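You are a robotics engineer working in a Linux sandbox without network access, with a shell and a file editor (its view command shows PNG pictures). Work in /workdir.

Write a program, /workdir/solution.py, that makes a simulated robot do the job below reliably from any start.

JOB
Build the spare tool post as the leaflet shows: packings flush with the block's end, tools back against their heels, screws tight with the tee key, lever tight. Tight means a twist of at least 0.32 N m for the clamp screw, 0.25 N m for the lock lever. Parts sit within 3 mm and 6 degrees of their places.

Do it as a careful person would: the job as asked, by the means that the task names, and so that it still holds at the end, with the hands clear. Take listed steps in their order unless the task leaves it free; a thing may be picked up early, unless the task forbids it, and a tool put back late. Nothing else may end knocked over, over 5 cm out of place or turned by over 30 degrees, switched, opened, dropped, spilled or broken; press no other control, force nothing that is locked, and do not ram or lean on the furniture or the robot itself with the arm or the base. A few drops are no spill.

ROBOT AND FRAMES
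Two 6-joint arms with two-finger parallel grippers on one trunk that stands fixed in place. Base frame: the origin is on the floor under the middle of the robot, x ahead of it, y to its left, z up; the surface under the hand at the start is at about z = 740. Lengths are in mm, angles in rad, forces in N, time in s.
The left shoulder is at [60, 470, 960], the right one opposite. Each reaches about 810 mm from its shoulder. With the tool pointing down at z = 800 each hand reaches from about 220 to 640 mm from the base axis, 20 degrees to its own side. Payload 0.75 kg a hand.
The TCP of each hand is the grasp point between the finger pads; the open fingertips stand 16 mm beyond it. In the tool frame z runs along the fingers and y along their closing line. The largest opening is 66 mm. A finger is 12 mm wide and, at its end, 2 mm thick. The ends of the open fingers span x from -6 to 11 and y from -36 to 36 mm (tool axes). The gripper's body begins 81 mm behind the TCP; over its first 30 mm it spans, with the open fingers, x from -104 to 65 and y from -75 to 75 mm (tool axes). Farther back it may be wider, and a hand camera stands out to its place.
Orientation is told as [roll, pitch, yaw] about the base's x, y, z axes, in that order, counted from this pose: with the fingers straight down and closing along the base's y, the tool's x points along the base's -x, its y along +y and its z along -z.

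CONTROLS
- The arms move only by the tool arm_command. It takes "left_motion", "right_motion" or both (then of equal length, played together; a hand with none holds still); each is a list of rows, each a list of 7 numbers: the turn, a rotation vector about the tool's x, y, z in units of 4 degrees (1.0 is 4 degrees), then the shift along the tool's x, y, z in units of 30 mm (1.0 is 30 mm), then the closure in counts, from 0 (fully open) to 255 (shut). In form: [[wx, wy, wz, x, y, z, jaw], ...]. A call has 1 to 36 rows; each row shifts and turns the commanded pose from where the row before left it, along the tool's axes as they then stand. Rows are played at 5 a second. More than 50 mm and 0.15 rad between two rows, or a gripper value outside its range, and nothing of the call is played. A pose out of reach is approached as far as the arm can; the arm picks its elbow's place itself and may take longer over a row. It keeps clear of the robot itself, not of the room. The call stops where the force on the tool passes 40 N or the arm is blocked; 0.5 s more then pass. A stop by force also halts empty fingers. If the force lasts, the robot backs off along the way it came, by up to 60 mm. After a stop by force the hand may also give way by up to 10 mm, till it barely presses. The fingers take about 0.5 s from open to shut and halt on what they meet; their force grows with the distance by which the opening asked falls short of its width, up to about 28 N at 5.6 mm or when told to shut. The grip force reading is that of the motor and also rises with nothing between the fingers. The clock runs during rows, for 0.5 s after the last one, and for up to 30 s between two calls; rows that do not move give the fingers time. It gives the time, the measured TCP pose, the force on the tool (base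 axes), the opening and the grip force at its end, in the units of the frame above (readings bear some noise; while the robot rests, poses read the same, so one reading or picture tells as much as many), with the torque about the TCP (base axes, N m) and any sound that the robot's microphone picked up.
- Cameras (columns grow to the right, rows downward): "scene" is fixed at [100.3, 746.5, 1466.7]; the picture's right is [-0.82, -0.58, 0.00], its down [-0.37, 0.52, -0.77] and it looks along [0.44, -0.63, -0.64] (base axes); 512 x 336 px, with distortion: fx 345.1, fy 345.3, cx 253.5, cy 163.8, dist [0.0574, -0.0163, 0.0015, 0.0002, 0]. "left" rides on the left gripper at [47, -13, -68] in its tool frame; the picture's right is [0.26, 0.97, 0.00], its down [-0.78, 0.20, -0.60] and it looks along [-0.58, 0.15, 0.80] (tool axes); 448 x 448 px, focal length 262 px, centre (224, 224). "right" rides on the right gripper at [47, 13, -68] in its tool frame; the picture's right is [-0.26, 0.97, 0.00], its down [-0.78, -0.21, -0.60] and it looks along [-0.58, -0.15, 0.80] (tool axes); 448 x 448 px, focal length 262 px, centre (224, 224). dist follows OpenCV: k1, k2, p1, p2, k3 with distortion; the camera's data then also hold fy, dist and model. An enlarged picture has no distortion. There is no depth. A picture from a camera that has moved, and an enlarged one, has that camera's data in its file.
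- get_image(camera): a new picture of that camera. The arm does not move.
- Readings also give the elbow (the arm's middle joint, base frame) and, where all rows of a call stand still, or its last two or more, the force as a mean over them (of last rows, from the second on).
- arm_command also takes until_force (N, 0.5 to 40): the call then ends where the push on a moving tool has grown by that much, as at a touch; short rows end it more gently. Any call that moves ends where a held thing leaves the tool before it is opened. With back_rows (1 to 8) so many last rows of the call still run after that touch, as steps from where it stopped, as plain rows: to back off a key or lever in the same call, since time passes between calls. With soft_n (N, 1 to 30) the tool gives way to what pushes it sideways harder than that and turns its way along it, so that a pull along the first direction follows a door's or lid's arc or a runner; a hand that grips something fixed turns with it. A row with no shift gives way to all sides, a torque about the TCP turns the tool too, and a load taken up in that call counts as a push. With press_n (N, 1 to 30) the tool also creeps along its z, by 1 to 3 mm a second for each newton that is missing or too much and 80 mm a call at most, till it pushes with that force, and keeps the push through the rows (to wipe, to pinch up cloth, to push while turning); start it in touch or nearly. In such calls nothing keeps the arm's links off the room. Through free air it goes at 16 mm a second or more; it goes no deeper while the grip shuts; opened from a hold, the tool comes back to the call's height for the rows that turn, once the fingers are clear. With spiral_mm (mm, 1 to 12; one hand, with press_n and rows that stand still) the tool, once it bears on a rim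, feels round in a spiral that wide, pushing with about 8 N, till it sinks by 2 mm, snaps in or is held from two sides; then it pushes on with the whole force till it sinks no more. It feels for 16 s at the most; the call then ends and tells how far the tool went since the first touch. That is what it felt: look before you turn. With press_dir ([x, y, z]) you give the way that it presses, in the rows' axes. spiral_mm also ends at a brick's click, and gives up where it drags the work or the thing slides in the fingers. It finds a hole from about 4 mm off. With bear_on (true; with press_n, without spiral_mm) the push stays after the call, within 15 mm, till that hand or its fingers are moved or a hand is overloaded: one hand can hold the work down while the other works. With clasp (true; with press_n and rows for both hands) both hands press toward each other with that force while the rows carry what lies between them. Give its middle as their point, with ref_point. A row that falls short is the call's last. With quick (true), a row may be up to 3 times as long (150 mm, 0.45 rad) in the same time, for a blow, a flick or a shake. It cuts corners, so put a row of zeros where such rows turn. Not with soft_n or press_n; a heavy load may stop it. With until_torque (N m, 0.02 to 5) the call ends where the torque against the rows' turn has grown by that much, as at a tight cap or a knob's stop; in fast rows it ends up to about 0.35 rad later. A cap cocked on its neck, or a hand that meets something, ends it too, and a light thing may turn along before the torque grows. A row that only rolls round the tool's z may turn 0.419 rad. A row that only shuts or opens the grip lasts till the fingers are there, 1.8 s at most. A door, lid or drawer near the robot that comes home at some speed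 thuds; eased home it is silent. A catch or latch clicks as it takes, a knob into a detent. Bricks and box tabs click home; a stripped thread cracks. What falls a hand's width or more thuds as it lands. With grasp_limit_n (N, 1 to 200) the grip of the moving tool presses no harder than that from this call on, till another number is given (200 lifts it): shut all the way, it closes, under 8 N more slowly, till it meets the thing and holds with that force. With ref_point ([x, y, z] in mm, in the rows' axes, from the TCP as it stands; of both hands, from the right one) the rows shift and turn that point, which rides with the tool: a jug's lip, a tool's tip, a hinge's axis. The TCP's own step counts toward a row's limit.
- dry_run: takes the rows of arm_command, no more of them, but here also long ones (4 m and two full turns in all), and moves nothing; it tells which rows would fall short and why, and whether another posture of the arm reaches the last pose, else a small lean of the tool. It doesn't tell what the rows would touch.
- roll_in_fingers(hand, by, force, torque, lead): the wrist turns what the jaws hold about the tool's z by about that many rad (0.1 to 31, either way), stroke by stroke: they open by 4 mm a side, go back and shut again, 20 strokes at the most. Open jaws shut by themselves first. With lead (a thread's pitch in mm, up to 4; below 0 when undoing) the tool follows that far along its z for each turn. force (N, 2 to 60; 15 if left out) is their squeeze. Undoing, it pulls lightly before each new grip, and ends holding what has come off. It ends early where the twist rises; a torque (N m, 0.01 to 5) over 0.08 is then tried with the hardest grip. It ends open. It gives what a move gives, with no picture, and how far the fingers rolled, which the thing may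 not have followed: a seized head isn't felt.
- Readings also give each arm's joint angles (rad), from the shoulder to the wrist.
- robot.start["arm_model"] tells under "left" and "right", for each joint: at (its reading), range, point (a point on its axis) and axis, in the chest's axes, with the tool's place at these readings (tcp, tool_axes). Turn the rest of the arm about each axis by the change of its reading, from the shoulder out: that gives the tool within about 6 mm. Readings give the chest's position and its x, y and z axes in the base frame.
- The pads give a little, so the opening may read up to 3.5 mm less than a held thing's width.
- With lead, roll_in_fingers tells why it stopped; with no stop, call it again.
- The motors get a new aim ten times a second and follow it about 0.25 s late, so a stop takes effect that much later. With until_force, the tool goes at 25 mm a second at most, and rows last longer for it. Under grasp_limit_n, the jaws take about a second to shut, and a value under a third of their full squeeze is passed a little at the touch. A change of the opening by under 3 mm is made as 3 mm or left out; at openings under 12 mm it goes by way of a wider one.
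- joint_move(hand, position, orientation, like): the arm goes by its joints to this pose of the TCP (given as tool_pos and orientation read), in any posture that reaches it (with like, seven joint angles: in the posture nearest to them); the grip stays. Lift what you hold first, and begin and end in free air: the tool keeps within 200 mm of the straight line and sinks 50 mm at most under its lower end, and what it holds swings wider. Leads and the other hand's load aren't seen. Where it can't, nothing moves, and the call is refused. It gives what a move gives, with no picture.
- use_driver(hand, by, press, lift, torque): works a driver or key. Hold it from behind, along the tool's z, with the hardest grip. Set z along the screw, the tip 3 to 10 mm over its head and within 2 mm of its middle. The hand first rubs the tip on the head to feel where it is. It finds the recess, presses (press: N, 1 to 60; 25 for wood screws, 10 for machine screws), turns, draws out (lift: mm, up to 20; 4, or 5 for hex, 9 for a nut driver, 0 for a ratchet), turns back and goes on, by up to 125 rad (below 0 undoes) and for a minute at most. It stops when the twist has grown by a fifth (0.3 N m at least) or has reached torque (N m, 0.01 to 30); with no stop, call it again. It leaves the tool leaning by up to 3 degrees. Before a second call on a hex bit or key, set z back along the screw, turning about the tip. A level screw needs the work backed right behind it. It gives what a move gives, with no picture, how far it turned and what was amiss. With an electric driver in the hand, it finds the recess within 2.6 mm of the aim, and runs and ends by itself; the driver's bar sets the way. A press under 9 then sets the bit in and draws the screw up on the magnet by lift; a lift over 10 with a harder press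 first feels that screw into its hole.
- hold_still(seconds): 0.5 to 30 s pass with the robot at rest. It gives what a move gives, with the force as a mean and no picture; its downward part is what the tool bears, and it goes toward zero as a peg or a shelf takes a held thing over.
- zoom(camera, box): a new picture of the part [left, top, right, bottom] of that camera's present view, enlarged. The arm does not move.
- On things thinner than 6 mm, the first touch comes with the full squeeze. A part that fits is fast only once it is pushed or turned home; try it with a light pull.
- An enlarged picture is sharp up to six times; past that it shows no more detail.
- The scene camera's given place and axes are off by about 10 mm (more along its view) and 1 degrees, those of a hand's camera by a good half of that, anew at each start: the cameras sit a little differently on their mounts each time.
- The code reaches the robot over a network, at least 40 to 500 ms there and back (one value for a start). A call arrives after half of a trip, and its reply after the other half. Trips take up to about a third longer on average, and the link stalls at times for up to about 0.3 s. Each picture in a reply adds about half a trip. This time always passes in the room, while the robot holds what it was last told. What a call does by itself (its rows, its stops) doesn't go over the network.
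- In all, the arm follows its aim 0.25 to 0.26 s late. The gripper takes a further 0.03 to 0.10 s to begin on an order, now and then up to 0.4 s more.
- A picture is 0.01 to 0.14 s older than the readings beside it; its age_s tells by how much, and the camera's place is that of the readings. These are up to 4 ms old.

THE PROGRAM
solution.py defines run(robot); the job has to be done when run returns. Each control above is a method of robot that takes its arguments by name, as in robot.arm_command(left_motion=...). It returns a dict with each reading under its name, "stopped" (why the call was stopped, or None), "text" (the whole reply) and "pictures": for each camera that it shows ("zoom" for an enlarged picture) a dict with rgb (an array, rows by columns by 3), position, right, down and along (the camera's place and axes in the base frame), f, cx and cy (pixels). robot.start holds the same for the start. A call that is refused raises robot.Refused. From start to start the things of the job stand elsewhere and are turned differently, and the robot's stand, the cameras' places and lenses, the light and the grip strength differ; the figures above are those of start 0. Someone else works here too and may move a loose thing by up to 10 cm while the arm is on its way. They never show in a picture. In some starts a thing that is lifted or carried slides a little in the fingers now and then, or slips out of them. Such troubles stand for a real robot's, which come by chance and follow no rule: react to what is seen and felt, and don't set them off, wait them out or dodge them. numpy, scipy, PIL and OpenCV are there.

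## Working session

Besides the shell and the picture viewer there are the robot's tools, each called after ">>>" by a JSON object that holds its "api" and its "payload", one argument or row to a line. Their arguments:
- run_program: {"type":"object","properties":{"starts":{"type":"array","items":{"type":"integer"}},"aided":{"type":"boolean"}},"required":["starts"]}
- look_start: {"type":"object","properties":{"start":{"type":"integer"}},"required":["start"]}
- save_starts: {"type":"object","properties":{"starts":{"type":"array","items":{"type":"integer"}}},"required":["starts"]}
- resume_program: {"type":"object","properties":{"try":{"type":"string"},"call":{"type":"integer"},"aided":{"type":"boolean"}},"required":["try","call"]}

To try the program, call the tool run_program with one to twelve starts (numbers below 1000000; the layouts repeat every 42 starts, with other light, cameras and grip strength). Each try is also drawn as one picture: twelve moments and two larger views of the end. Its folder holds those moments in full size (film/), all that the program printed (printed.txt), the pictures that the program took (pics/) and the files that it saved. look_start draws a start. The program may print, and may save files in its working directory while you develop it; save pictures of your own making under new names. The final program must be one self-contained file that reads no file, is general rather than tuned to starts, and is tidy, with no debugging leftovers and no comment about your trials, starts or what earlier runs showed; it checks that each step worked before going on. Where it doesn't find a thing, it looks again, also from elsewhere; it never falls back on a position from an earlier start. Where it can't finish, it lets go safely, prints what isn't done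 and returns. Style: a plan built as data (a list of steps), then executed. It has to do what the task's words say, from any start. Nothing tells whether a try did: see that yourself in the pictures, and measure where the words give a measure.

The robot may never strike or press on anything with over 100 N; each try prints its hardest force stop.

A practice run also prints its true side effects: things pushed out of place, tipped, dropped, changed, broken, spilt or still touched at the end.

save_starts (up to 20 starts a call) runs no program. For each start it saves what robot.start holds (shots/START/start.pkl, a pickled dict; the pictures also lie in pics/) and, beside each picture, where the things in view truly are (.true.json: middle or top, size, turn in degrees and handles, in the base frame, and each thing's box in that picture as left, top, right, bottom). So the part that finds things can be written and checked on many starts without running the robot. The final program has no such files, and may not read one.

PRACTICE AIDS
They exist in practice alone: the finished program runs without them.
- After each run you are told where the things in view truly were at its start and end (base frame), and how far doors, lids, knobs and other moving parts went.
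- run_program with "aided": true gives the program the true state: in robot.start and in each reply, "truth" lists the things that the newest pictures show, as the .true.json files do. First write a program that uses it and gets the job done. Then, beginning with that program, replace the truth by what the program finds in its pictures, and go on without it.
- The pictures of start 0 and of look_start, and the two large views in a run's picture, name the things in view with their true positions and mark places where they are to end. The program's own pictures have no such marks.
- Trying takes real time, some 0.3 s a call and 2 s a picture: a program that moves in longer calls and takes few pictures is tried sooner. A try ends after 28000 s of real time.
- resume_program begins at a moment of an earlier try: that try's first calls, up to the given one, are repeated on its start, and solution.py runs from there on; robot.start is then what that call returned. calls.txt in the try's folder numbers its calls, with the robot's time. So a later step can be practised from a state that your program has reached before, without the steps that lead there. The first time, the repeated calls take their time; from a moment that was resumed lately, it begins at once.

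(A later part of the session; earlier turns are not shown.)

```bash
cd /workdir; cat src/6_cell.py src/7_grasp.py
```

```text
# ---------------------------------------------------------------- the work cell

SURVEY_SPOTS = [(-160, 420), (0, 430), (150, 380), (130, 170), (-10, 220), (-160, 220), (-150, 30)]


@dataclass(eq=False)
class Thing:
    kind: str
    pose: np.ndarray
    mounted: bool = False
    in_hand: np.ndarray = field(default_factory=lambda: np.eye(4))

    @property
    def shape(self):
        return SHAPES[self.kind]

    @property
    def middle(self):
        return apply(self.pose, self.shape.middle)


class Cell:
    """The two arms, and what is known of the things round them."""

    def __init__(self, robot):
        self.fallen = set()
        self.arms = left, right = [Arm(robot, side, self.fallen) for side in SIDES]
        left.twin, right.twin = right, left
        self.slide, self.table, self.margins, self.key_yaw = None, None, None, None
        self.things, self.sightings = [], []
        self.fitted, self.sockets = {}, {}

    @property
    def block(self):
        return self.all('block')[0]

    def move(self, thing, T):
        """Notes a thing's new pose.  What is fitted into the block goes with the block."""
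        if thing.kind == 'block':
            for part in self.fitted.values():
                if part.kind != 'lever':
                    part.pose = T @ inv(thing.pose) @ part.pose
        thing.pose = T

    def unfit(self, thing):
        thing.mounted, self.fitted = False, {place: t for place, t in self.fitted.items() if t is not thing}

    def on_stud(self, thing):
        return length((thing.pose - self.slide.pose)[:2, 3]) < 10

    def standing(self, *but):
        """All the things that are in no hand."""
        return [t for t in self.things if t not in but and all(t is not arm.held for arm in self.arms)]

    def obstacles(self, *but):
        return np.concatenate([apply(t.pose, t.shape.skin[0]) for t in self.standing(*but)] + [np.zeros((1, 3))])

    def view(self, arm, points=None, margin=1.25):
        view, other = arm.view(points, margin), arm.twin
        view.hands = view.blockers + [(gripper_shape(round(other.opening)), other.pose)]
        return self.aimed(view, None)

    def aimed(self, view, thing):
        """The view, with whatever is mounted or held as blockers of the sight on this thing."""
        view.blockers = view.hands + [(t.shape, t.pose) for t in self.standing(thing) if t.mounted]
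        view.blockers += [(a.held.shape, a.pose @ a.held.in_hand) for a in self.arms if a.held not in (None, thing)]
        return view

    # ---- moving about

    def home(self, arm):
        return pose(tool_axes(0.15 * SIDES[arm.side]), shoulder(arm.side) + [300, 50 * SIDES[arm.side], 60])

    def apart(self, arm, q):
        """The gap between the hands and forearms, with this arm at the joint angles q."""
        mine, theirs = arm.balls(q), arm.twin.balls(arm.twin.q)
        return (length(mine[:, None, :3] - theirs[:, :3]) - mine[:, 3:] - theirs[:, 3]).min()

    def free_way(self, arm, goal):
        """Joint readings from here to the goal, over whatever stands in between; None if there are none."""
        points, opening, other = self.obstacles(), max(arm.opening, OPEN * (1 - arm.jaw / 255)), arm.twin
        if other.held:
            points = np.concatenate([points, apply(other.pose, gripper_shape(round(other.opening)).skin[0]),
                                     apply(other.pose @ other.held.in_hand, other.held.shape.skin[0])])

        def gap_at(q):
            T = arm.true_pose(q)
            return min(arm.clearance(T, opening, points), trunk_gap(T))

        first, last = (gap_at(q) - 2 for q in (arm.q, goal))
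        for wanted, rise in itertools.product((22, 12, 6), (0, 40, 80, 130, 190, 260)):
            floor = min(forward(arm.side, q)[2, 3] for q in (arm.q, goal))
            tops = [q - np.eye(6)[1] * max(0, floor + rise - forward(arm.side, q)[2, 3]) / abs(leverage(arm.side, q)[1])
                    for q in (arm.q, goal)]
            way = joint_line(arm.side, arm.q, *tops, goal)
            if all(gap_at(q) > min(wanted, first + 2 * k, last + 2 * (len(way) - 1 - k)) for k, q in enumerate(way)):
                return way

    def open_jaw(self, arm, opening):
        """Sets an empty hand's opening for its next move, after drawing back to where there is room for it."""
        points = self.obstacles()
        back = next((b for b in range(0, 80, 20) if room(gripper_shape(round(opening)), arm.pose @ at(z=-b), points) > 8), 80)
        if back:
            arm.glide(arm.pose @ at(z=-back), step=10)
        arm.set_jaw(opening)

    def travel(self, arm, T, opening=OPEN, right_of_way=True):
        """Goes to a pose through free air; with the right of way, the other arm makes room if it has to."""
        if not arm.held:
            self.open_jaw(arm, opening)
        if arm.jolted:
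            arm.resync()
        for retreats_left in reversed(range(3)):
            for back in (0, 30, 60):
                if way := self.free_way(arm, arm.joints(T @ at(z=-back))):
                    way += [arm.joints(T @ at(z=-b)) for b in range(back - 15, -1, -15)]
                    if right_of_way:
                        self.make_room(arm, way)
                    return arm.arrive(way)
            retreat = at(z=30) @ arm.pose if arm.held else arm.pose @ at(z=-35)
            before, after = (arm.clearance(U, arm.opening, self.obstacles()) for U in (arm.pose, retreat))
            if not retreats_left or arm.leeway(retreat) < -0.03 or after < min(before, 8):
                raise Trouble(f'the {arm.side} arm has no free way')
            arm.glide(retreat, step=10)

    def make_room(self, arm, way):
        """Sends the other arm home if this way leads too close to it."""
        other, gaps = arm.twin, [self.apart(arm, q) for q in way]
        close = gaps[-1] < 20 or min(gaps) < min(20, self.apart(arm, arm.q) - 3)
        if close and length(gap(other.pose, self.home(other))[3:]) > 30:
            self.travel(other, self.home(other), right_of_way=False)

    # ---- calibration

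    def find_fingers(self, arm):
        """Measures where the camera sits from the fingers in its pictures."""
        arm.wake(pose(tool_axes(0.2 * SIDES[arm.side], 0.9), shoulder(arm.side) + [370, 110 * SIDES[arm.side], 140]))
        for aside in ([0], (-10, 0, 10), (-14, -5, 5, 14)):
            view = arm.view()
            view.camera, view.blockers, outline = arm.lens, [], finger_outline(arm.opening)
            shifts = [at(*arm.lens[:3, :3] @ shift) for shift in itertools.product(aside, aside, range(-21, 22, 3))]
            starts = [view.slid(outline, view.slid(outline, T, 60), 20) for T in shifts]
            fit = max((refine(outline, T, belief(0.5, 5), [view], pivot=arm.lens[:3, 3]) for T in starts),
                      key=lambda f: f.score)
            if fit.score > 0.68:
                arm.lens = inv(fit.pose) @ arm.lens
                return
            arm.glide(arm.pose @ ry(-0.25))
        raise Trouble(f'the {arm.side} camera does not show its fingers')

    def find_slide(self, arm):
        """Looks for the green plate of the slide and returns the picture's best fit."""
        for x, y in ((480, 0), (480, 130), (480, -130), (600, 0), (380, 0)):
            T = arm.looking(np.array([x, y, TABLE]), 370, arm.azimuth((x, y)) / 2, 0.15)
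            if arm.leeway(T) < 0:
                continue
            self.travel(arm, T)
            view, shape, fits = arm.view(), SHAPES['slide'], []
            for dx, dy in itertools.product((-70, 70), (-80, 20, 120)):
                start = view.slid(shape, at(x + dx, y + dy, TABLE + SLIDE_HEIGHT), 60, level=True)
                start = view.slid(shape, start, 16, level=True)
                fits.append(refine(shape, start, belief(4, 20), [view]))
            fit = max(fits, key=lambda f: f.score * min(f.points, 100))
            if fit.score > 0.55 and fit.points > 60:
                return view, fit
        raise Trouble('the slide is not found')

    def note_slide(self, view, fit):
        """Adds a sighting of the slide, and solves for its place and the errors of both arms."""
        spread = np.linalg.inv(fit.information + belief(20, 100)) + np.linalg.inv(belief(0.05, 0.25))
        weight = np.linalg.cholesky(np.linalg.inv(spread)).T
        self.sightings.append((view.arm, view.q, view.arm.lens @ inv(view.camera) @ fit.pose, weight))
        spreads = np.array([1.5 * DEG] * 6 + [0.3 * DEG] * 2 + [0.25 * DEG] * 3 + [1.0] * 3)

        def residuals(x):
            errors = dict(zip(self.arms, x[4:].reshape(2, -1) * spreads))
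            slide = at(x[0], x[1], TABLE + SLIDE_HEIGHT + x[2]) @ rz(x[3] * DEG)
            seen = [w @ gap(arm.true_pose(q, errors[arm]) @ T, slide) for arm, q, T, w in self.sightings]
            return np.concatenate(seen + [[x[2] / 0.3, x[3] / 10], x[4:]])

        x = np.concatenate([fit.pose[:2, 3], [0, 0]] + [arm.errors / spreads for arm in self.arms])
        x = least_squares(residuals, x, loss='soft_l1', f_scale=2.0, max_nfev=12).x
        for arm, errors in zip(self.arms, x[4:].reshape(2, -1) * spreads):
            arm.errors = errors
        if self.slide is None:
            self.slide = Thing('slide', np.eye(4), mounted=True)
            self.things.append(self.slide)
        self.slide.pose = at(x[0], x[1], TABLE + SLIDE_HEIGHT + x[2]) @ rz(x[3] * DEG)

    def calibrate(self, arm):
        self.note_slide(*self.find_slide(arm))
        shape, centre = self.slide.shape, apply(self.slide.pose, (0, -20, 15))
        for swing, tilt, roll, distance in ((0, 10, 0, 270), (-35, 15, 0, 260), (0, 0, -50, 270), (0, 0, 50, 270),
                                            (40, 15, 0, 260), (25, 35, 0, 230), (0, 45, 0, 300), (-25, 35, 0, 230),
                                            (0, 20, 0, 210)):
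            poses = [arm.looking(centre, distance, arm.azimuth(centre) + swing * DEG, (tilt + more) * DEG, roll * DEG)
                     for more in (0, 10, 20)]
            poses = [T for T in poses if arm.leeway(T) > 0.05 and T[2, 3] > TABLE + 150]
            if poses:
                self.travel(arm, poses[0])
                view = self.aimed(self.view(arm, apply(self.slide.pose, shape.corners), 1.1), self.slide)
                start = view.slid(shape, self.slide.pose, 40)
                fit = refine(shape, start, belief(2, 8), [view])
                if fit.score > 0.5:
                    self.note_slide(view, fit)
        if sum(sighting[0] is arm for sighting in self.sightings) < 4:
            raise Trouble(f'the {arm.side} arm could not be calibrated')
        self.travel(arm, self.home(arm))

    # ---- finding things

    def look_from_above(self, arm, spot, distance, swing=0.0, least_tilt=0):
        """Brings the camera over a spot, as steeply as the arm and the things round it allow."""
        for farther, tilt in itertools.product((0, 50, 100), range(least_tilt, 70, 10)):
            T = arm.looking(spot, distance + farther, arm.azimuth(spot) + swing, tilt * DEG, pixel=(0, -0.42))
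            if arm.leeway(T) > 0.05 and arm.clearance(T, OPEN, self.obstacles()) > 20:
                self.travel(arm, T)
                return True
        return False

    def survey(self, shift=(0, 0), swing=0.0):
        """Pictures the whole table and finds all the loose things anew."""
        stud, views = self.slide.pose[:3, 3], []
        for arm in self.arms:
            for x, y in np.add(SURVEY_SPOTS, shift):
                if self.look_from_above(arm, stud + [x, -y * SIDES[arm.side], -SLIDE_HEIGHT], 310, swing):
                    views.append(self.view(arm))
            self.travel(arm, self.home(arm))
        chart = Chart(views, stud[:2] + [-260, -620], stud[:2] + [450, 620], self.fallen)
        margins = CELL * cv2.distanceTransform(np.pad(chart.table, 1), cv2.DIST_L2, 3)[1:-1, 1:-1]
        self.table, self.margins = chart.places[margins > 30][::40], margins[margins > 30][::40]
        self.things = [t for t in self.things if t.mounted or t not in self.standing()]
        for kind in LIES:
            for _ in range(COUNTS.get(kind, 1) + 3):
                if len(self.all(kind)) == COUNTS.get(kind, 1) or (found := chart.pick_out(kind))[0] < 0.95:
                    break
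                thing = Thing(kind, found[1])
                real = found[0] > 1.5 or kind == 'leaflet' or self.inspect(thing)
                chart.strike(kind, thing.pose if real else found[1], real)
                if real:
                    self.things.append(thing)

    def nearest_arm(self, point):
        """The arm that is nearest to a point, by preference one with an empty hand."""
        return min(self.arms, key=lambda arm: length(point - shoulder(arm.side)) + 300 * bool(arm.held))

    def all(self, kind):
        return [t for t in self.things if t.kind == kind]

    def inspect(self, thing):
        """Looks closely from two sides; tells whether the thing is there or close by, and corrects its pose."""
        T, reach = thing.pose, thing.shape.radius + 14
        for swings in ((-0.6, 0.6, 0), (0.9, 0.2, -0.3), (-0.9, -0.2, 0.3)):
            centre, views = apply(T, thing.shape.middle), []
            nearest, least_tilt = self.nearest_arm(centre), 15 * (thing.kind == 'packing')
            for arm in nearest, nearest.twin:
                for swing in swings:
                    if len(views) < 2 and self.look_from_above(arm, centre, 150 + 1.3 * reach, swing, least_tilt):
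                        views.append(self.view(arm, centre + reach * circle(8), 1.0))
                if views:
                    break
            else:
                return False
            chart = Chart(views, centre[:2] - reach - 10, centre[:2] + reach + 10, self.fallen)
            for other in self.all(thing.kind):
                if other is not thing:
                    chart.strike(other.kind, other.pose)
            looks, T = chart.confirm(thing.kind, T)
            say('   look', thing.kind, round(looks, 2), P(T))
            if looks < 0.75 or looks > 1.12 and length(apply(T, thing.shape.middle) - centre) < 14:
                break
        thing.pose = T if looks > 1 else thing.pose
        return looks > 1


def room(shape, T, points, floor=True):
    """The gap that a shape at T leaves to the table and to the points."""
    corners = apply(T, shape.corners)
    near = ((points > corners.min(0) - 25) & (points < corners.max(0) + 25)).all(1)
    return shape.distance(apply(inv(T), points[near])).min(initial=min(25, corners[:, 2].min() - TABLE) if floor else 25)


def joint_line(side, *corners):
    """Joint angles on straight lines between the corners, in steps that make a row."""
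    way = []
    for a, b in zip(corners, corners[1:]):
        speed = jacobian(side, (a + b) / 2) @ (b - a)
        n = int(np.ceil(max(length(speed[3:]) / 28, length(speed[:3]) / 0.11, abs(b - a).max() / 0.13)))
        way += [a + (b - a) * k / n for k in range(1, n + 1)]
    return way or [corners[-1]]



# ---------------------------------------------------------------- grasps, and how to get a thing from here to there

def flipped(poses, height):
    return poses + [T @ at(z=height) @ rx(np.pi) for T in poses]


SYMMETRIES = {'sleeve': flipped(turns(24), 48), 'ring': flipped(turns(1), 8), 'collar': flipped(turns(24), 28),
              'washer': flipped(turns(24), 5), 'screw': turns(36), 'key': turns(2), 'block': turns(2)}

# Where a kind of thing may be pinched: the pose of the pinch (closing along its y), its width, and its cost.
PINCHES = {
    'sleeve': [(at(z=34), 18, 0)],
    'ring': [(T @ at(z=z), 54, z - 5) for T in turns(24)[:12] for z in (5, 7)],
    'block': [(at(z=36), 56, 0.3), (rz(QUARTER) @ at(z=32), 52, 0)],
    'packing': [(at(-35, 0, z), 12, 0) for z in (7, 10)] + [(at(x, 0, z), 12, z - 3) for x in (0, 33) for z in (3, 4, 5, 5.5, 6)]
               + [(at(-35.5, 0, 12.5) @ rz(QUARTER), 7, 2)],
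    'tool': [(at(x, 0, z), 12, abs(x) / 60) for x, z in ((-40.5, 10.5), (0, 7), (32, 7))]
            + [(at(z=6) @ rx(k * QUARTER) @ at(x, 0, 1.5), 12, 1) for k in (1, 2, 3) for x in (-30, 20)],
    'screw': [(at(z=26), 13, 0)],
    'collar': [(at(z=19), 24, 0)],
    'washer': [(at(z=z), 28, z - 2.5) for z in (2.5, 3.5, 4.5)],
    'lever': [(T @ at(z=z), 30, 0) for T in turns(24)[:12] for z in (8, 19)]
             + [(HANDLE @ at(x) @ rx(a), 8.8, 12 + 8 * np.sin(a)) for x in (20, 40) for a in np.arange(12) * 15 * DEG],
    'key': [(at(z=98), 14, 0)] + [(T @ at(z=z), 6, 0) for T in turns(6)[:3] for z in (20, 50)]
           + [(T @ at(20, y, 97.7) @ rx(QUARTER), 16.5, 2) for T in turns(2) for y in (-3, 3)],
}
DEPTHS = {'key': 7, 'lever': 6}
RESTS = {'lever': (0, 1, 2), 'packing': (0, 1, 2), 'washer': [1]}
STOPOVERS = {'block': (1, 2), 'tool': [1], 'packing': [7]}
SPARE, WIDE, LOOK = 10.0, 42.0, 45.0
LIFT = at(z=22), at(z=45)


@functools.lru_cache(None)
def grasps(kind):
    """Tool poses in the thing's frame, with their widths and costs."""
    skin, found = SHAPES[kind].skin[0], []
    for (pinch, width, cost), flip, k in itertools.product(PINCHES[kind], turns(2), range(48)):
        G = pinch @ flip @ ry(k * np.pi / 24) @ at(z=DEPTHS.get(kind, 2)) @ at(*-TIP)
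        gaps = (gripper_shape(width + 2).distance(apply(inv(G @ at(z=-back)), skin[::2])).min() for back in (0, 20))
        if G[2, 2] < (0.2 if kind in ('sleeve', 'ring', 'collar', 'washer', 'key') else 0.85) and all(gap > 0 for gap in gaps):
            found.append((G, width, cost))
    return [np.array(column) for column in zip(*found)]


def strain(arm, way):
    """How awkward a run of tool poses is for an arm, which is least exact when stretched; infinite if it cannot."""
    way = np.array(way)
    costs, downward = np.full(way.shape[1:-2], np.inf), (way[..., 2, 2] < -0.3).all(0)
    if downward.any():
        T = way[:, downward].reshape(-1, 4, 4)
        leeway, q = arm.leeway(T).reshape(len(way), -1), inverse(arm.side, T).reshape(len(way), -1, 6)
        cost = np.where(leeway > 0.03, (0.3 / (abs(leeway) + 0.1)) ** 2 + (1.3 / q[..., 2]) ** 4, np.inf)
        costs[downward] = np.where(np.ptp(q, axis=0).max(1) < 2.8, cost.max(0), np.inf)
    return costs


def overreach(arm, kind, tools):
    """How much nearer a thing must come before the shoulder can lift it, for one tool pose or many."""
    hand, load = (length((tools @ at(*point))[..., :2, 3] - shoulder(arm.side)[:2]) for point in (-100 * Z, TIP))
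    moment = ARM_WEIGHT * hand + WEIGHTS.get(kind, 0) * load
    return (moment > 1.05 * LIFTING_MOMENT) * (moment - LIFTING_MOMENT) / (ARM_WEIGHT + WEIGHTS.get(kind, 0))


def skewed(tools, skew):
    """Tool poses turned about the vertical through their tips.  A light thing that is pinched so turns to fit."""
    turned = rz(skew) @ tools @ at(*TIP)
    turned[..., 3] = (tools @ at(*TIP))[..., 3]
    return turned @ at(*-TIP)


def opening_for(width, skew=0.0):
    return np.minimum(OPEN, width / np.cos(skew) + SPARE + 16 * abs(np.tan(skew)))


class Stance:
    """All the ways to hold a thing at one pose and through the motions in way: costs by arm, symmetry and grasp."""

    def __init__(self, cell, thing, T, way=LIFT, symmetries=None, skew=0.0, riders=()):
        self.cell, self.thing, self.way, self.skew, self.riders = cell, thing, way, skew, riders
        G, self.widths, costs = grasps(thing.kind)
        self.places = T @ np.array(symmetries or SYMMETRIES.get(thing.kind, turns(1)))
        self.tools, self.openings = skewed(self.places[:, None] @ G, skew), opening_for(self.widths, skew)
        lowest = (self.tools[..., 2, :3] @ gripper_shape(0).corners.T).min(2) + self.tools[..., 2, 3]
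        lowest -= abs(self.tools[..., 2, 1]) * self.openings / 2
        above = lowest - min(TABLE, apply(T, thing.shape.corners)[:, 2].min()) > 0.7
        self.costs = np.full((2, *above.shape), np.inf)
        for cost, arm in zip(self.costs, cell.arms):
            tools = self.tools[above]
            moved = [tools, tools @ at(z=-LOOK)] + [motion @ tools for motion in way]
            cost[above] = strain(arm, moved) + (costs + 0 * above)[above] / 2
            cost[above] += (way is LIFT) * overreach(arm, thing.kind, tools) / 6
        self.checked = set()

    def check(self, a, g):
        """Charges the best way with this arm and grasp for its closeness to other things, if that is not done yet."""
        s = self.costs[a, :, g].argmin()
        if (a, s, g) in self.checked:
            return True
        self.checked.add((a, s, g))
        T, points = self.tools[s, g], self.cell.obstacles(self.thing, *self.riders)
        loose = self.openings[g]
        poses = [(loose, T @ at(z=-back)) for back in (0, 15, 30)] + [(max(loose, WIDE), T @ at(z=-LOOK))]
        poses += [(self.widths[g], motion @ T) for motion in self.way]
        free = min(room(gripper_shape(round(opening)), U, points, floor=False) for opening, U in poses)
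        self.costs[a, s, g] += 6 / (free + 0.5) if free > 0.8 else np.inf
        return False

    def verified(self):
        """The checked cost of each arm and grasp."""
        for a, g in np.argwhere(self.costs.min(1) < np.inf):
            while self.costs[a, :, g].min() < np.inf and not self.check(a, g):
                pass
        return self.costs.min(1)

    def choice(self, a, g):
        return self.places[self.costs[a, :, g].argmin()]

    def is_possible(self, extra=0.0):
        """Checks the cheapest ways, with these extra costs, until one stands."""
        while (total := self.costs.min(1) + extra).min() < np.inf:
            if self.check(*np.unravel_index(total.argmin(), total.shape)):
                return True
        return False

    def best(self, extra=0.0):
        """The cheapest arm and grasp."""
        if not self.is_possible(extra):
            raise Unreachable(f'no hand can get at the {self.thing.kind}')
        return np.unravel_index((self.costs.min(1) + extra).argmin(), self.costs[:, 0].shape)


def free_spots(cell, thing):
    """Places on the table with room for a thing: one that suits each arm, and three that both reach."""
    corners = apply(LIES[thing.kind][0], thing.shape.corners)
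    free = KDTree(cell.obstacles(thing)[:, :2]).query(cell.table[:, :2])[0] - length(corners[:, :2]).max()
    reach, spots = np.array([length(cell.table - shoulder(side)) for side in SIDES]), []
    cramped = 5 * np.maximum(60 - free, 0) + 5 * np.maximum(90 - cell.margins, 0) + 2000 * (free < 12)
    for cost in (*abs(reach - 420), *[reach.max(0)] * 3):
        taken = np.any([length(cell.table - spot) < 100 for spot in spots], 0)
        spots.append(cell.table[(cost + cramped + 500 * taken).argmin()])
    return spots


def resting_poses(cell, thing, lies=None):
    """Poses at which a thing may be set down."""
    lies = lies or [LIES[thing.kind][k] for k in RESTS.get(thing.kind, [0])]
    return [at(*spot) @ T @ lie for spot in free_spots(cell, thing) for lie in lies
            for T in turns(1 if is_round(thing.kind) and lean(lie) < 0.1 else 12)]


def cheapest_chain(start, goals, stops, limit):
    """The first leg of the cheapest way to a goal, by up to three stops: arm, grasp and the stance to reach."""
    stances = goals + stops
    best = np.array([stance.costs.min(1) for stance in stances])
    while True:
        to_go = [np.where(np.arange(len(stances)) < len(goals), 0, np.inf)]
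        for _ in range(3):
            holding = (best + to_go[-1][:, None, None]).min(0)
            to_go.append(np.where(to_go[0] == 0, 0, (best + holding).min((1, 2)) + 8))
        here, chain = start, []
        for remaining in to_go[::-1]:
            sums = here.costs.min(1) + best + remaining[:, None, None]
            if sums.min() > limit:
                return None
            k, a, g = np.unravel_index(sums.argmin(), sums.shape)
            chain.append((here, stances[k], a, g))
            here = stances[k]
            if k < len(goals):
                break
        if all([stance.check(a, g) for *ends, a, g in chain for stance in ends]):
            _, end, a, g = chain[0]
            return a, g, end
        for _, stance, *_ in chain:
            best[stances.index(stance)] = stance.costs.min(1)


def plan_transfer(cell, thing, goals):
    """How to begin taking a thing to one of the goals: its stance, the arm, the grasp and the stance to reach."""
    start = Stance(cell, thing, thing.pose)
    if leg := cheapest_chain(start, goals, [], 12):
        return start, *leg
    stops = [Stance(cell, thing, T) for T in resting_poses(cell, thing)]
    if thing.kind in cell.fallen and thing.kind in STOPOVERS:
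        lies = [resting(thing.kind, pose(thing.pose)), *[LIES[thing.kind][k] for k in STOPOVERS[thing.kind]]]
        for T in resting_poses(cell, thing, lies):
            stops.append(Stance(cell, thing, T))
            stops[-1].costs += 6
    for skew in (0, 14, -14, 28, -28, 42, -42, 56, -56, 70, -70):
        start = Stance(cell, thing, thing.pose, skew=skew * DEG) if skew else start
        if leg := cheapest_chain(start, goals, stops, 45 + 30 * (thing.kind in cell.fallen)):
            return start, *leg
    raise Trouble(f'there is no way to take the {thing.kind} to its place')
```

```bash
cd /workdir; cat src/8_handle.py
```

```text
# ---------------------------------------------------------------- taking, gauging and putting

def close_on(cell, arm, thing, T, g, skew=0.0):
    """Shuts the fingers on a thing that is at T, with its grasp g."""
    G, width = (column[g] for column in grasps(thing.kind)[:2])
    opening = opening_for(width, skew)
    cell.travel(arm, skewed(T @ G, skew) @ at(z=-LOOK), max(WIDE, opening), thing is not arm.twin.held)
    view = cell.aimed(cell.view(arm, apply(T, thing.shape.corners), 1.4), thing)
    fits = [refine(thing.shape, start, belief((0.7, 0.7, 3), (2, 2, 1)), [view], pivot=apply(start, thing.shape.middle))
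            for start in (T, view.slid(thing.shape, T, 4 * view.scale(T[:3, 3]), level=True))]
    fit = max(fits, key=lambda f: f.score + view.overlap(thing.shape, f.pose))
    if fit.score < 0.3:
        raise Trouble(f'the {thing.kind} is not where it was')
    thing.pose, tool = fit.pose, skewed(fit.pose @ G, skew)
    arm.grip(opening)
    for back in (7, 0):
        arm.glide(tool @ at(z=-back), step=8)
        arm.settle(tool @ at(z=-back), sideways=1.2, height=1.0)
    arm.grip(0, grasp_limit_n=200)
    if skew:
        arm.grip(0)
    arm.held, arm.grasp, arm.width, thing.in_hand = thing, g, width, inv(G)
    arm.check_hold()


def draw_near(cell, arm, distance):
    """Drags the held thing over the table, so much nearer to the shoulder."""
    points, toward = cell.obstacles(), arm.azimuth(arm.pose[:3, 3]) + np.pi
    ends = [at(*apply(rz(toward + aside), distance / np.cos(aside) * X)) @ arm.pose
            for aside in np.array([0, 25, -25, 50, -50]) * DEG]
    end = max(ends, key=lambda end: min(2, *[arm.clearance(at(z=4) @ T, arm.opening, points) for T in between(arm.pose, end)]))
    arm.glide(end, step=6, free=False)


def take(cell, stance, a, g):
    """Lifts a thing out of its stance, and off the stud if it is on it."""
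    arm, thing = cell.arms[a], stance.thing
    close_on(cell, arm, thing, stance.choice(a, g), g, stance.skew)
    if not cell.on_stud(thing) and (distance := overreach(arm, thing.kind, arm.pose)):
        draw_near(cell, arm, distance)
    threaded = cell.slide.pose[2, 3] + STUD_TOP - apply(thing.pose, thing.shape.corners)[:, 2].min()
    arm.way_out = at(z=max(45, cell.on_stud(thing) * (threaded + 10))) @ arm.pose
    arm.glide(arm.way_out, step=8, free=False)
    arm.check_hold()
    return arm


def let_go(arm, back=LOOK):
    if arm.held is not arm.twin.held:
        arm.held.pose = arm.pose @ arm.held.in_hand
    arm.held = None
    T = arm.pose
    arm.queue(arm.aim(arm.q, 0))
    arm.grip(opening_for(arm.width))
    arm.glide(T @ at(z=-back), step=8, free=False)


def find_in_hand(arm, views):
    """Measures how the held thing sits between the fingers, where it may have turned or slid."""
    thing, best = arm.held, None
    arm.check_hold()
    for turn, slide in ((at(), 0), (at(), 5), (ry(0.2), 0), (ry(-0.2), 0), (at(), 10), (ry(0.4), 0), (ry(-0.4), 0),
                        (rz(0.2), 0), (rz(-0.2), 0)):
        start = at(z=-slide) @ arm.pose @ about(TIP, turn) @ thing.in_hand
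        prior = belief((2, 6, 2), (3, 1.5, 3), arm.pose)
        fit = refine(thing.shape, start, prior, views, (10, 7, 5, 3, 2, 1.3, 1), apply(arm.pose, TIP))
        best = fit if best is None or fit.score > best.score + 0.03 else best
        if best.score > 0.6:
            break
    if best.score < 0.25:
        raise Trouble(f'the {thing.kind} is not seen in the fingers')
    thing.pose, thing.in_hand = best.pose, inv(arm.pose) @ best.pose


def set_down(cell, arm, T):
    thing = arm.held
    cell.travel(arm, at(z=30) @ T @ inv(thing.in_hand))
    find_in_hand(arm, [cell.aimed(cell.view(arm, apply(arm.pose @ thing.in_hand, thing.shape.corners), 1.5), thing)])
    for height in (6, -1):
        arm.glide(at(z=height) @ T @ inv(thing.in_hand), step=6, free=height > 0)
    let_go(arm)
    thing.pose = T


def move_aside(cell, thing):
    """Sets a loose thing down on a free part of the table."""
    start, a, g, end = plan_transfer(cell, thing, [Stance(cell, thing, T) for T in resting_poses(cell, thing)])
    set_down(cell, take(cell, start, a, g), end.choice(a, g))


def covering(cell, thing):
    """A loose part that lies on this thing, or None."""
    for other in cell.standing(thing):
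        if other.kind in PINCHES and not other.mounted and other.middle[2] > thing.middle[2] + 2:
            if room(thing.shape, thing.pose, apply(other.pose, other.shape.skin[0]), floor=False) < 2.5:
                return other


def is_there(cell, thing):
    """Looks closely at a loose thing, on the table or on the post, and corrects its pose."""
    if thing.middle[2] < cell.slide.pose[2, 3] or length((thing.middle - cell.slide.pose[:3, 3])[:2]) > 80:
        return cell.inspect(thing)
    fallen = [pose(thing.pose, apply(cell.slide.pose, z * Z)) for z in range(0, 97, 6) if cell.on_stud(thing)]
    with contextlib.suppress(Missing):
        examine(cell, thing, cell.slide, fallen)
        return True
    return False


def locate(cell, kind):
    """A loose thing of this kind, freshly looked at."""
    for shift, swing in (((0, 0), 0.0), ((40, -50), 0.5), ((-20, 50), -0.5), (None, None)):
        loose = [t for t in cell.all(kind) if not t.mounted]
        thing = min(loose, key=lambda t: length(t.middle - cell.slide.middle) / 100 - t.middle[2], default=None)
        if thing and is_there(cell, thing):
            return thing
        if shift:
            cell.survey(shift, swing)
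            cell.fallen.add(kind)
    raise Trouble(f'no {kind} is found')


def fetch(cell, thing, goals):
    """Gets a thing into a hand so that it can go to one of its goals; returns the arm and the pose to go to."""
    if (other := covering(cell, thing)) and cell.inspect(other):
        move_aside(cell, other)
        thing = locate(cell, thing.kind)
    for _ in range(5):
        start, a, g, end = plan_transfer(cell, thing, stances := goals(thing))
        arm = take(cell, start, a, g)
        if end in stances:
            return arm, end.choice(a, g)
        set_down(cell, arm, end.choice(a, g))
        if not cell.inspect(thing):
            break
    raise Trouble(f'the {thing.kind} could not be taken the right way round')


def meeting_places(cell, thing):
    """Poses in free air at which the hands may pass a thing, with their costs."""
    tilts, points = (0, 45, -45, 90, -90) if thing.kind in cell.fallen else [0], cell.obstacles(thing)
    places = [at(x, y, z) @ turn @ rx(tilt * DEG) for x in (410, 480) for y in range(-210, 211, 70) for z in (840, 920)
              for turn in turns(24) for tilt in tilts]
    places = np.array([T for T in places if room(thing.shape, T, points) > 20])
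    return places, 2 * (length(places[:, :2, 3] - cell.slide.middle[:2]) < 130) + (places[:, 2, 3] - TABLE) / 200


def hands_fit(kind, *pair):
    """Tells whether, with these two grasps, each hand can come and go while the other one holds the thing."""
    G, widths, _ = grasps(kind)
    skins = [apply(G[g], gripper_shape(round(widths[g] + SPARE)).skin[0]) for g in pair]
    return all(room(gripper_shape(WIDE if back == LOOK else round(widths[g] + 2 * SPARE)), G[g] @ at(z=-back), skin, False) > 7
               for back in (0, 20, LOOK) for g, skin in zip(pair, skins[::-1]))


class Relay:
    """The ways to pass a thing from hand to hand: costs by the grasps of the left and of the right hand."""

    def __init__(self, cell, thing):
        self.kind, self.points, G = thing.kind, cell.obstacles(thing), grasps(thing.kind)[0]
        self.places, costs = meeting_places(cell, thing)
        self.ease = np.float32([[strain(arm, [self.places @ H, self.places @ H @ at(z=-70)]) + costs / 2 for H in G]
                                for arm in cell.arms])
        self.costs = np.array([(row[fine] + self.ease[1][:, fine]).min(1, initial=np.inf) + 4
                               for row, fine in zip(self.ease[0], self.ease[0] < np.inf)])
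        for point, least in ((TIP, 25), (-100 * Z, 125)):
            spots = (G @ at(*point))[:, :3, 3]
            self.costs[length(spots[:, None] - spots) < least] = np.inf

    def place(self, left, right):
        """The best free place to meet with these grasps.  If there is none, they are ruled out."""
        totals, holds = self.ease[0, left] + self.ease[1, right], grasps(self.kind)[0][[left, right]]
        for T in self.places[totals.argsort()[:hands_fit(self.kind, left, right) * min(12, (totals < np.inf).sum())]]:
            if all(room(gripper_shape(WIDE), T @ H, self.points) > 20 for H in holds):
                return T
        self.costs[left, right] = np.inf

    def chain(self, firsts, lasts):
        """The cheapest first arm and grasp; then, for each hand-over, its place and the taker's grasp."""
        while True:
            links, to_go = np.array([self.costs, self.costs.T]), [lasts]
            for _ in range(3):
                to_go.append(np.minimum(lasts, (links + to_go[-1][::-1, None]).min(2)))
            if (totals := firsts + to_go.pop()).min() == np.inf:
                raise Unreachable(f'the hands cannot pass the {self.kind}')
            (a, g), passes = (first := np.unravel_index(totals.argmin(), totals.shape)), []
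            while to_go and (sums := links[a, g] + to_go.pop()[1 - a]).min() < lasts[a, g]:
                taken = sums.argmin()
                passes.append((self.place(*(g, taken)[::1 - 2 * a]), taken))
                a, g = 1 - a, taken
            if all(T is not None for T, _ in passes):
                return first, passes


def plan_relay(cell, thing, firsts, lasts):
    """How to get from a first to a last hold on a thing, by costs for each arm and grasp; as in Relay.chain."""
    if (totals := firsts + lasts).min() < firsts.min() + lasts.min() + 9:
        return np.unravel_index(totals.argmin(), totals.shape), []
    return Relay(cell, thing).chain(firsts, lasts)


def hand_over(cell, giver, T, g):
    """Passes the held thing, at the pose T, to the other hand."""
    taker, thing = giver.twin, giver.held
    cell.travel(giver, T @ inv(thing.in_hand))
    close_on(cell, taker, thing, giver.pose @ thing.in_hand, g)
    let_go(giver, 70)
    taker.check_hold()
    return taker


def watch(cell, arm, points):
    """Brings the other hand's camera to where it sees these points, across this hand's line of sight."""
    other, centre, options = arm.twin, points.mean(0), []
    sight = unit((centre - (arm.pose @ arm.lens)[:3, 3])[:2])
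    blockers = [(gripper_shape(round(arm.opening)), arm.pose)] + [(t.shape, t.pose) for t in cell.things if t.mounted]
    near = max(230, length(centre - shoulder(other.side)) - 540)
    poses = [other.looking(centre, distance, other.azimuth(centre) + swing * DEG, tilt * DEG, pixel=(0, -0.36))
             for distance, swing, tilt in itertools.product((near, near + 60), range(-75, 76, 15), (25, 40, 55))]
    for k, T in enumerate([other.pose] + poses):
        camera = T @ other.lens
        eye, (x, y, z) = camera[:3, 3], apply(inv(camera), centre)
        if other.leeway(T) > 0.03 and abs(x) < 0.3 * z and -0.55 * z < y < -0.2 * z and z < near + 70:
            hidden = np.any([shape.hides(apply(inv(U), eye), apply(inv(U), points)) for shape, U in blockers], 0).mean()
            ray = unit(centre - eye)
            cost = 3 * hidden + 1.5 * (unit(ray[:2]) @ sight) ** 2 + 2 * (ray[2] + 0.5) ** 2 + z / 500 - 0.3 * (k == 0)
            options.append((cost, k, T))
    for _, k, T in sorted(options):
        if k == 0 and other.jaw == 0:
            return
        if cell.apart(other, other.joints(T)) > 35 and room(gripper_shape(66), T, cell.obstacles()) > 20:
            cell.open_jaw(other, OPEN)
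            way = cell.free_way(other, other.joints(T))
            if way and min(cell.apart(other, q) for q in way) > 15:
                return other.arrive(way)
    raise Unreachable('the other hand finds no place to watch from')


def anchor(cell, views, base):
    """Corrects each view's camera so that the base is seen where it is known to be."""
    for view in views:
        cell.aimed(view, base)
        start = base.pose if base.mounted else view.slid(base.shape, base.pose, 14 * view.scale(view.target))
        fit = refine(base.shape, start, belief(0.3, 1.5), [view], (8, 5, 3, 2, 1.3, 1), view.target)
        if fit.score > 0.3 and fit.points > 15:
            view.camera = base.pose @ inv(fit.pose) @ view.camera


def remeasure(cell, views, thing, guesses=()):
    """Fits a mounted thing anew, from its last pose and from the guesses; tells whether it was seen clearly."""
    views = [cell.aimed(view, thing) for view in views]
    fits = [refine(thing.shape, T, belief((0.7, 0.7, 3), (2, 2, 1.5)), views, (10, 7, 5, 3, 2, 1.3, 1),
                   apply(T, thing.shape.middle)) for T in (thing.pose, *guesses)]
    fits = [fit for fit in fits if fit.score > 0.4 and shows_colours(views, thing.shape, fit.pose)]
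    if fits:
        cell.move(thing, max(fits, key=lambda f: f.score).pose)
    return bool(fits)


def gauge(cell, arm, thing, base, guesses=()):
    """Measures a thing against its base with both cameras, and returns their views."""
    held = thing is arm.held
    skin = thing.shape.skin[0]
    points = apply(arm.pose @ thing.in_hand if held else thing.pose, skin[length(skin) < 70])
    watch(cell, arm, points[::len(points) // 24])
    ground = cell.slide if base.mounted else base
    around = apply(ground.pose, 36 * circle(8) if base.mounted else base.shape.corners)
    points = np.concatenate([points, around, *[apply(T, thing.shape.corners) for T in guesses]])
    views = [cell.view(a, points, 1.1) for a in cell.arms]
    for view in views:
        view.target = points.mean(0)
    anchor(cell, views, ground)
    if base is not ground and remeasure(cell, views, base):
        anchor(cell, views, base)
    if held:
        find_in_hand(arm, [cell.aimed(view, thing) for view in views])
    elif not remeasure(cell, views, thing, guesses):
        raise Missing(f'the {thing.kind} is not seen in its place')
    return views


def examine(cell, thing, base, guesses=()):
    """Brings both cameras to a thing on the post and measures it.  If it is gone, it no longer counts as fitted."""
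    arm = cell.nearest_arm(thing.middle + 5 * (thing.middle - cell.slide.pose[:3, 3]) * Y)
    for swing in (0, 0.5, -0.5):
        if cell.look_from_above(arm, thing.middle, 200, swing, 30):
            with contextlib.suppress(Missing):
                return gauge(cell, arm, thing, base, guesses)
    cell.unfit(thing)
    raise Missing(f'the {thing.kind} is not on the post')


def bring(arm, T, tip=(0, 0, 0), **tolerances):
    """Moves the held thing to a pose through free air, taking most care of its point tip."""
    goal = T @ inv(arm.held.in_hand)
    if arm.leeway(goal) < -0.08:
        raise Trouble(f'the {arm.held.kind} sits too askew in the fingers')
    if length(gap(goal, arm.pose) * [50, 50, 50, 1, 1, 1]) > 5:
        arm.glide(goal, step=8)
    arm.settle(goal, apply(arm.held.in_hand, tip), **tolerances)


def shift(cell, thing, motion, riders=()):
    """Takes hold of a thing on the post and moves it a little, with whatever rides on it."""
    stance = Stance(cell, thing, thing.pose, [motion], turns(1), riders=riders)
    a, g = stance.best(np.where(stance.widths < 10 * len(riders), np.inf, 0))
    arm = cell.arms[a]
    close_on(cell, arm, thing, thing.pose, g)
    arm.glide(motion @ arm.pose, step=2, free=False)
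    let_go(arm)
    return arm


def feel_in(arm, T):
    """Presses the held thing toward a pose, in growing circles; tells whether it has sunk there."""
    for offsets in ([0 * X], *[radius * circle(12) for radius in (1.3, 2.6, 4, 5.5)]):
        arm.glide(*[at(*offset) @ T @ inv(arm.held.in_hand) for offset in offsets], step=3, free=False)
        say('   entry', gap(T, arm.pose @ arm.held.in_hand)[3:], FT(arm)[0])
        if (arm.pose @ arm.held.in_hand)[2, 3] < T[2, 3] + 7:
            return True
    return False


def line_up(cell, arm, base, aim, slack):
    """Brings the held thing to the pose aim(), by what the cameras show."""
    for _ in range(4):
        gauge(cell, arm, arm.held, base)
        off = gap(aim(), arm.held.pose)
        bring(arm, aim(), height=0.8)
        say('   lined', arm.held.kind, off[:3] / DEG, off[3:], 'left', gap(aim(), arm.pose @ arm.held.in_hand)[3:])
        if (abs(off) < np.multiply(slack, [DEG] * 3 + [1] * 3)).all():
            return


def thread_on(cell, thing, base, seat, hovers):
    """Lowers a part over the stud onto its seat, lining it up at each of the hovering heights."""
    arm, seat = fetch(cell, thing, lambda t: [Stance(cell, t, seat, [at(z=h) for h in (hovers[-1] / 2, *hovers)])])
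    thing, seat[:2, 3] = arm.held, base.pose[:2, 3]
    cell.travel(arm, at(z=hovers[0] + 6) @ seat @ inv(thing.in_hand))
    for hover, below in zip(hovers, [*hovers[1:], 0]):
        for _ in range(3):
            line_up(cell, arm, cell.slide, lambda: at(z=hover) @ seat, (3, 3, 3, 3, 3, 20))
            if feel_in(arm, at(z=hover - 15) @ seat):
                break
        else:
            raise Trouble(f'the {thing.kind} does not go on')
        arm.glide(at(z=below + 2 * (below > 0)) @ seat @ inv(thing.in_hand), step=6, free=False)
    gauge(cell, arm, thing, cell.slide)
    say('   seated', G(thing.pose, seat), FT(arm)[0])
    if thing.pose[2, 3] > seat[2, 3] + 4:
        wiggle = [at(z=-4) @ seat @ rz(turn * DEG) @ inv(thing.in_hand) for turn in (0, 5, -5, 10, -10, 0)]
        arm.glide(*wiggle, step=3, turn=0.04, free=False)
    let_go(arm)
    gauge(cell, arm, thing, cell.slide, [seat])
    say('   released', G(thing.pose, seat), tr(thing.kind, thing.middle))
    return thing


def easiest(cell, thing, ways, opening, margin=2.0):
    """Of several ways, each a list of tool poses, the one that an arm takes most easily; and that arm."""
    points = cell.obstacles(thing)
    costs = [(float(strain(arm, way)), a, k) for a, arm in enumerate(cell.arms) for k, way in enumerate(ways)]
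    for cost, a, k in sorted(costs):
        if cost < np.inf and all(room(gripper_shape(opening), T, points) > margin for T in ways[k]):
            return cell.arms[a], k
    raise Unreachable(f'no hand can get at the {thing.kind}')


def place_in_slot(cell, kind, slot):
    """Where a packing belongs, or a tool against the heel of its packing: x is toward the tool's tip, y outward."""
    place = cell.block.pose @ PACKING_PLACES[slot]
    if kind == 'packing':
        return place
    return place @ at(apply(inv(place), cell.fitted['packing', slot].pose[:3, 3])[0]) @ ON_PACKING


def swung_out(cell, kind, slot):
    """The poses of a part that has swung out of its slot, about either corner of the block's web."""
    web = cell.block.pose @ turns(2)[slot]
    return [about(apply(web, (-26 * way, 14.5, 0)), rz(way * angle * DEG)) @ cell.fitted[kind, slot].pose
            for way in (1, -1) for angle in (6, 12, 19)]


def slide_in(cell, kind, slot, entry, end, lift):
    """Brings a packing or a tool into its slot from the side.  It enters, and ends, so far ahead of its place."""
    def seat(x, y, z):
        return place_in_slot(cell, kind, slot) @ at(x, y, z)

    def mouth():
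        """Where a tool enters with the most room for itself and the fingers, between the heel and the block."""
        points, hand = cell.obstacles(), gripper_shape(round(arm.width))
        return entry if kind == 'packing' else max(np.arange(2, 7, 0.5), key=lambda x: min(
            x, *[room(hand, seat(x, y, lift) @ inv(thing.in_hand), points) for y in (1, 5, 9, 13)]))

    outward = [at(y=y * (1, -1)[slot]) for y in (13, 26)]
    arm, _ = fetch(cell, locate(cell, kind), lambda t: [Stance(cell, t, seat(entry, 0, lift), outward)])
    thing = arm.held
    cell.travel(arm, seat(entry, 28, lift + 3) @ inv(thing.in_hand))
    for _ in range(3):
        line_up(cell, arm, cell.block, lambda: seat(mouth(), 17, lift), (3, 1.2, 2, 3, 20, 2))
        ahead = mouth()
        for y in (14.5, 11, 7.5, 4, 1):
            bring(arm, seat(ahead, y, lift), height=0.6, tries=3, free=False)
            say('      step', ahead, y, G(arm.pose @ thing.in_hand, seat(ahead, y, lift)))
            if length(gap(arm.pose @ thing.in_hand, seat(ahead, y, lift))[3:]) > 2.5:
                break
        views = gauge(cell, arm, thing, cell.block)
        if kind == 'tool' and not (remeasure(cell, views, cell.fitted['packing', slot], swung_out(cell, 'packing', slot))
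                                   and abs(misplacement(cell, 'packing', slot)[2]) < 5 * DEG):
            break
        say('   inside', G(thing.pose, seat(ahead, 1, lift)))
        if length(gap(seat(ahead, 1, lift), thing.pose)[3:]) < 4:
            bring(arm, seat(end, 0.2, lift / 2), tries=3, free=False)
            arm.glide(seat(end, 0.2, -0.7) @ inv(thing.in_hand), step=2, free=False)
            thing.mounted, cell.fitted[kind, slot] = True, thing
            return let_go(arm)
        arm.glide(at(y=(1, -1)[slot] * 12) @ arm.pose, step=3, free=False)
    raise Trouble(f'the {kind} does not go into its slot')


def push_flush(cell, packing, short):
    """Pushes a packing on with one fingertip until the other one meets the block's end."""
    ways = [[cell.block.pose @ at(-26 - back, -15, 12.4) @ tool_axes(0, tilt * DEG) @ at(2.1, 0, -16)
             for back in (short + 12, short + 4, 3)] for tilt in range(35, 70, 5)]
    arm, k = easiest(cell, packing, ways, 14)
    cell.travel(arm, ways[k][0], 14)
    before = cell.block.pose
    gauge(cell, arm, packing, cell.block)
    _, near, end = cell.block.pose @ inv(before) @ ways[k]
    arm.glide(near, step=5)
    arm.settle(near, height=0.6)
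    arm.glide(at(4) @ end, step=2.5, free=False)
    arm.glide(at(-20, 0, 15) @ end, free=False)
    return arm


def misplacement(cell, kind, slot):
    """How far a part lies ahead of its place in a slot, how far outward and how it is turned; and the worst of these."""
    turn, ahead, outward = gap(inv(place_in_slot(cell, kind, slot)) @ cell.fitted[kind, slot].pose, np.eye(4))[2:5]
    ahead = max(ahead, 0) if kind == 'tool' else ahead
    say('   off', kind, slot, np.array([ahead, outward, turn / DEG]), parts())
    return ahead, outward, turn, max(abs(ahead), 0.75 * abs(outward), abs(turn) / (2.3 * DEG))


def set_right(cell, slot, slack):
    """Measures the packing and the tool in a slot, and moves them until they are in their places."""
    things = [cell.fitted[kind, slot] for kind in ('tool', 'packing') if (kind, slot) in cell.fitted]
    views = examine(cell, things[0], cell.block, swung_out(cell, things[0].kind, slot))
    for _ in range(5):
        if len(things) > 1 and not remeasure(cell, views, things[1]):
            examine(cell, things[1], cell.block, swung_out(cell, 'packing', slot))
        thing = next((t for t in things if misplacement(cell, t.kind, slot)[3] > slack), None)
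        if thing is None:
            return
        (ahead, outward, turn, worst), place = misplacement(cell, thing.kind, slot), place_in_slot(cell, thing.kind, slot)
        try:
            if slot == 1 and ahead > slack and len(things) == 1:
                arm = push_flush(cell, thing, ahead)
            else:
                arm = shift(cell, thing, place @ inv(place @ at(ahead, outward) @ rz(turn)), things[:things.index(thing)])
        except Unreachable:
            if worst < 2.9:
                return
            raise
        place = place_in_slot(cell, things[0].kind, slot)
        views = gauge(cell, arm, things[0], cell.block, [place @ at(x * np.sign(ahead)) for x in np.arange(0, abs(ahead), 3)])
        slack += 0.3
    raise Trouble('the parts in the slot do not come to their places')
```

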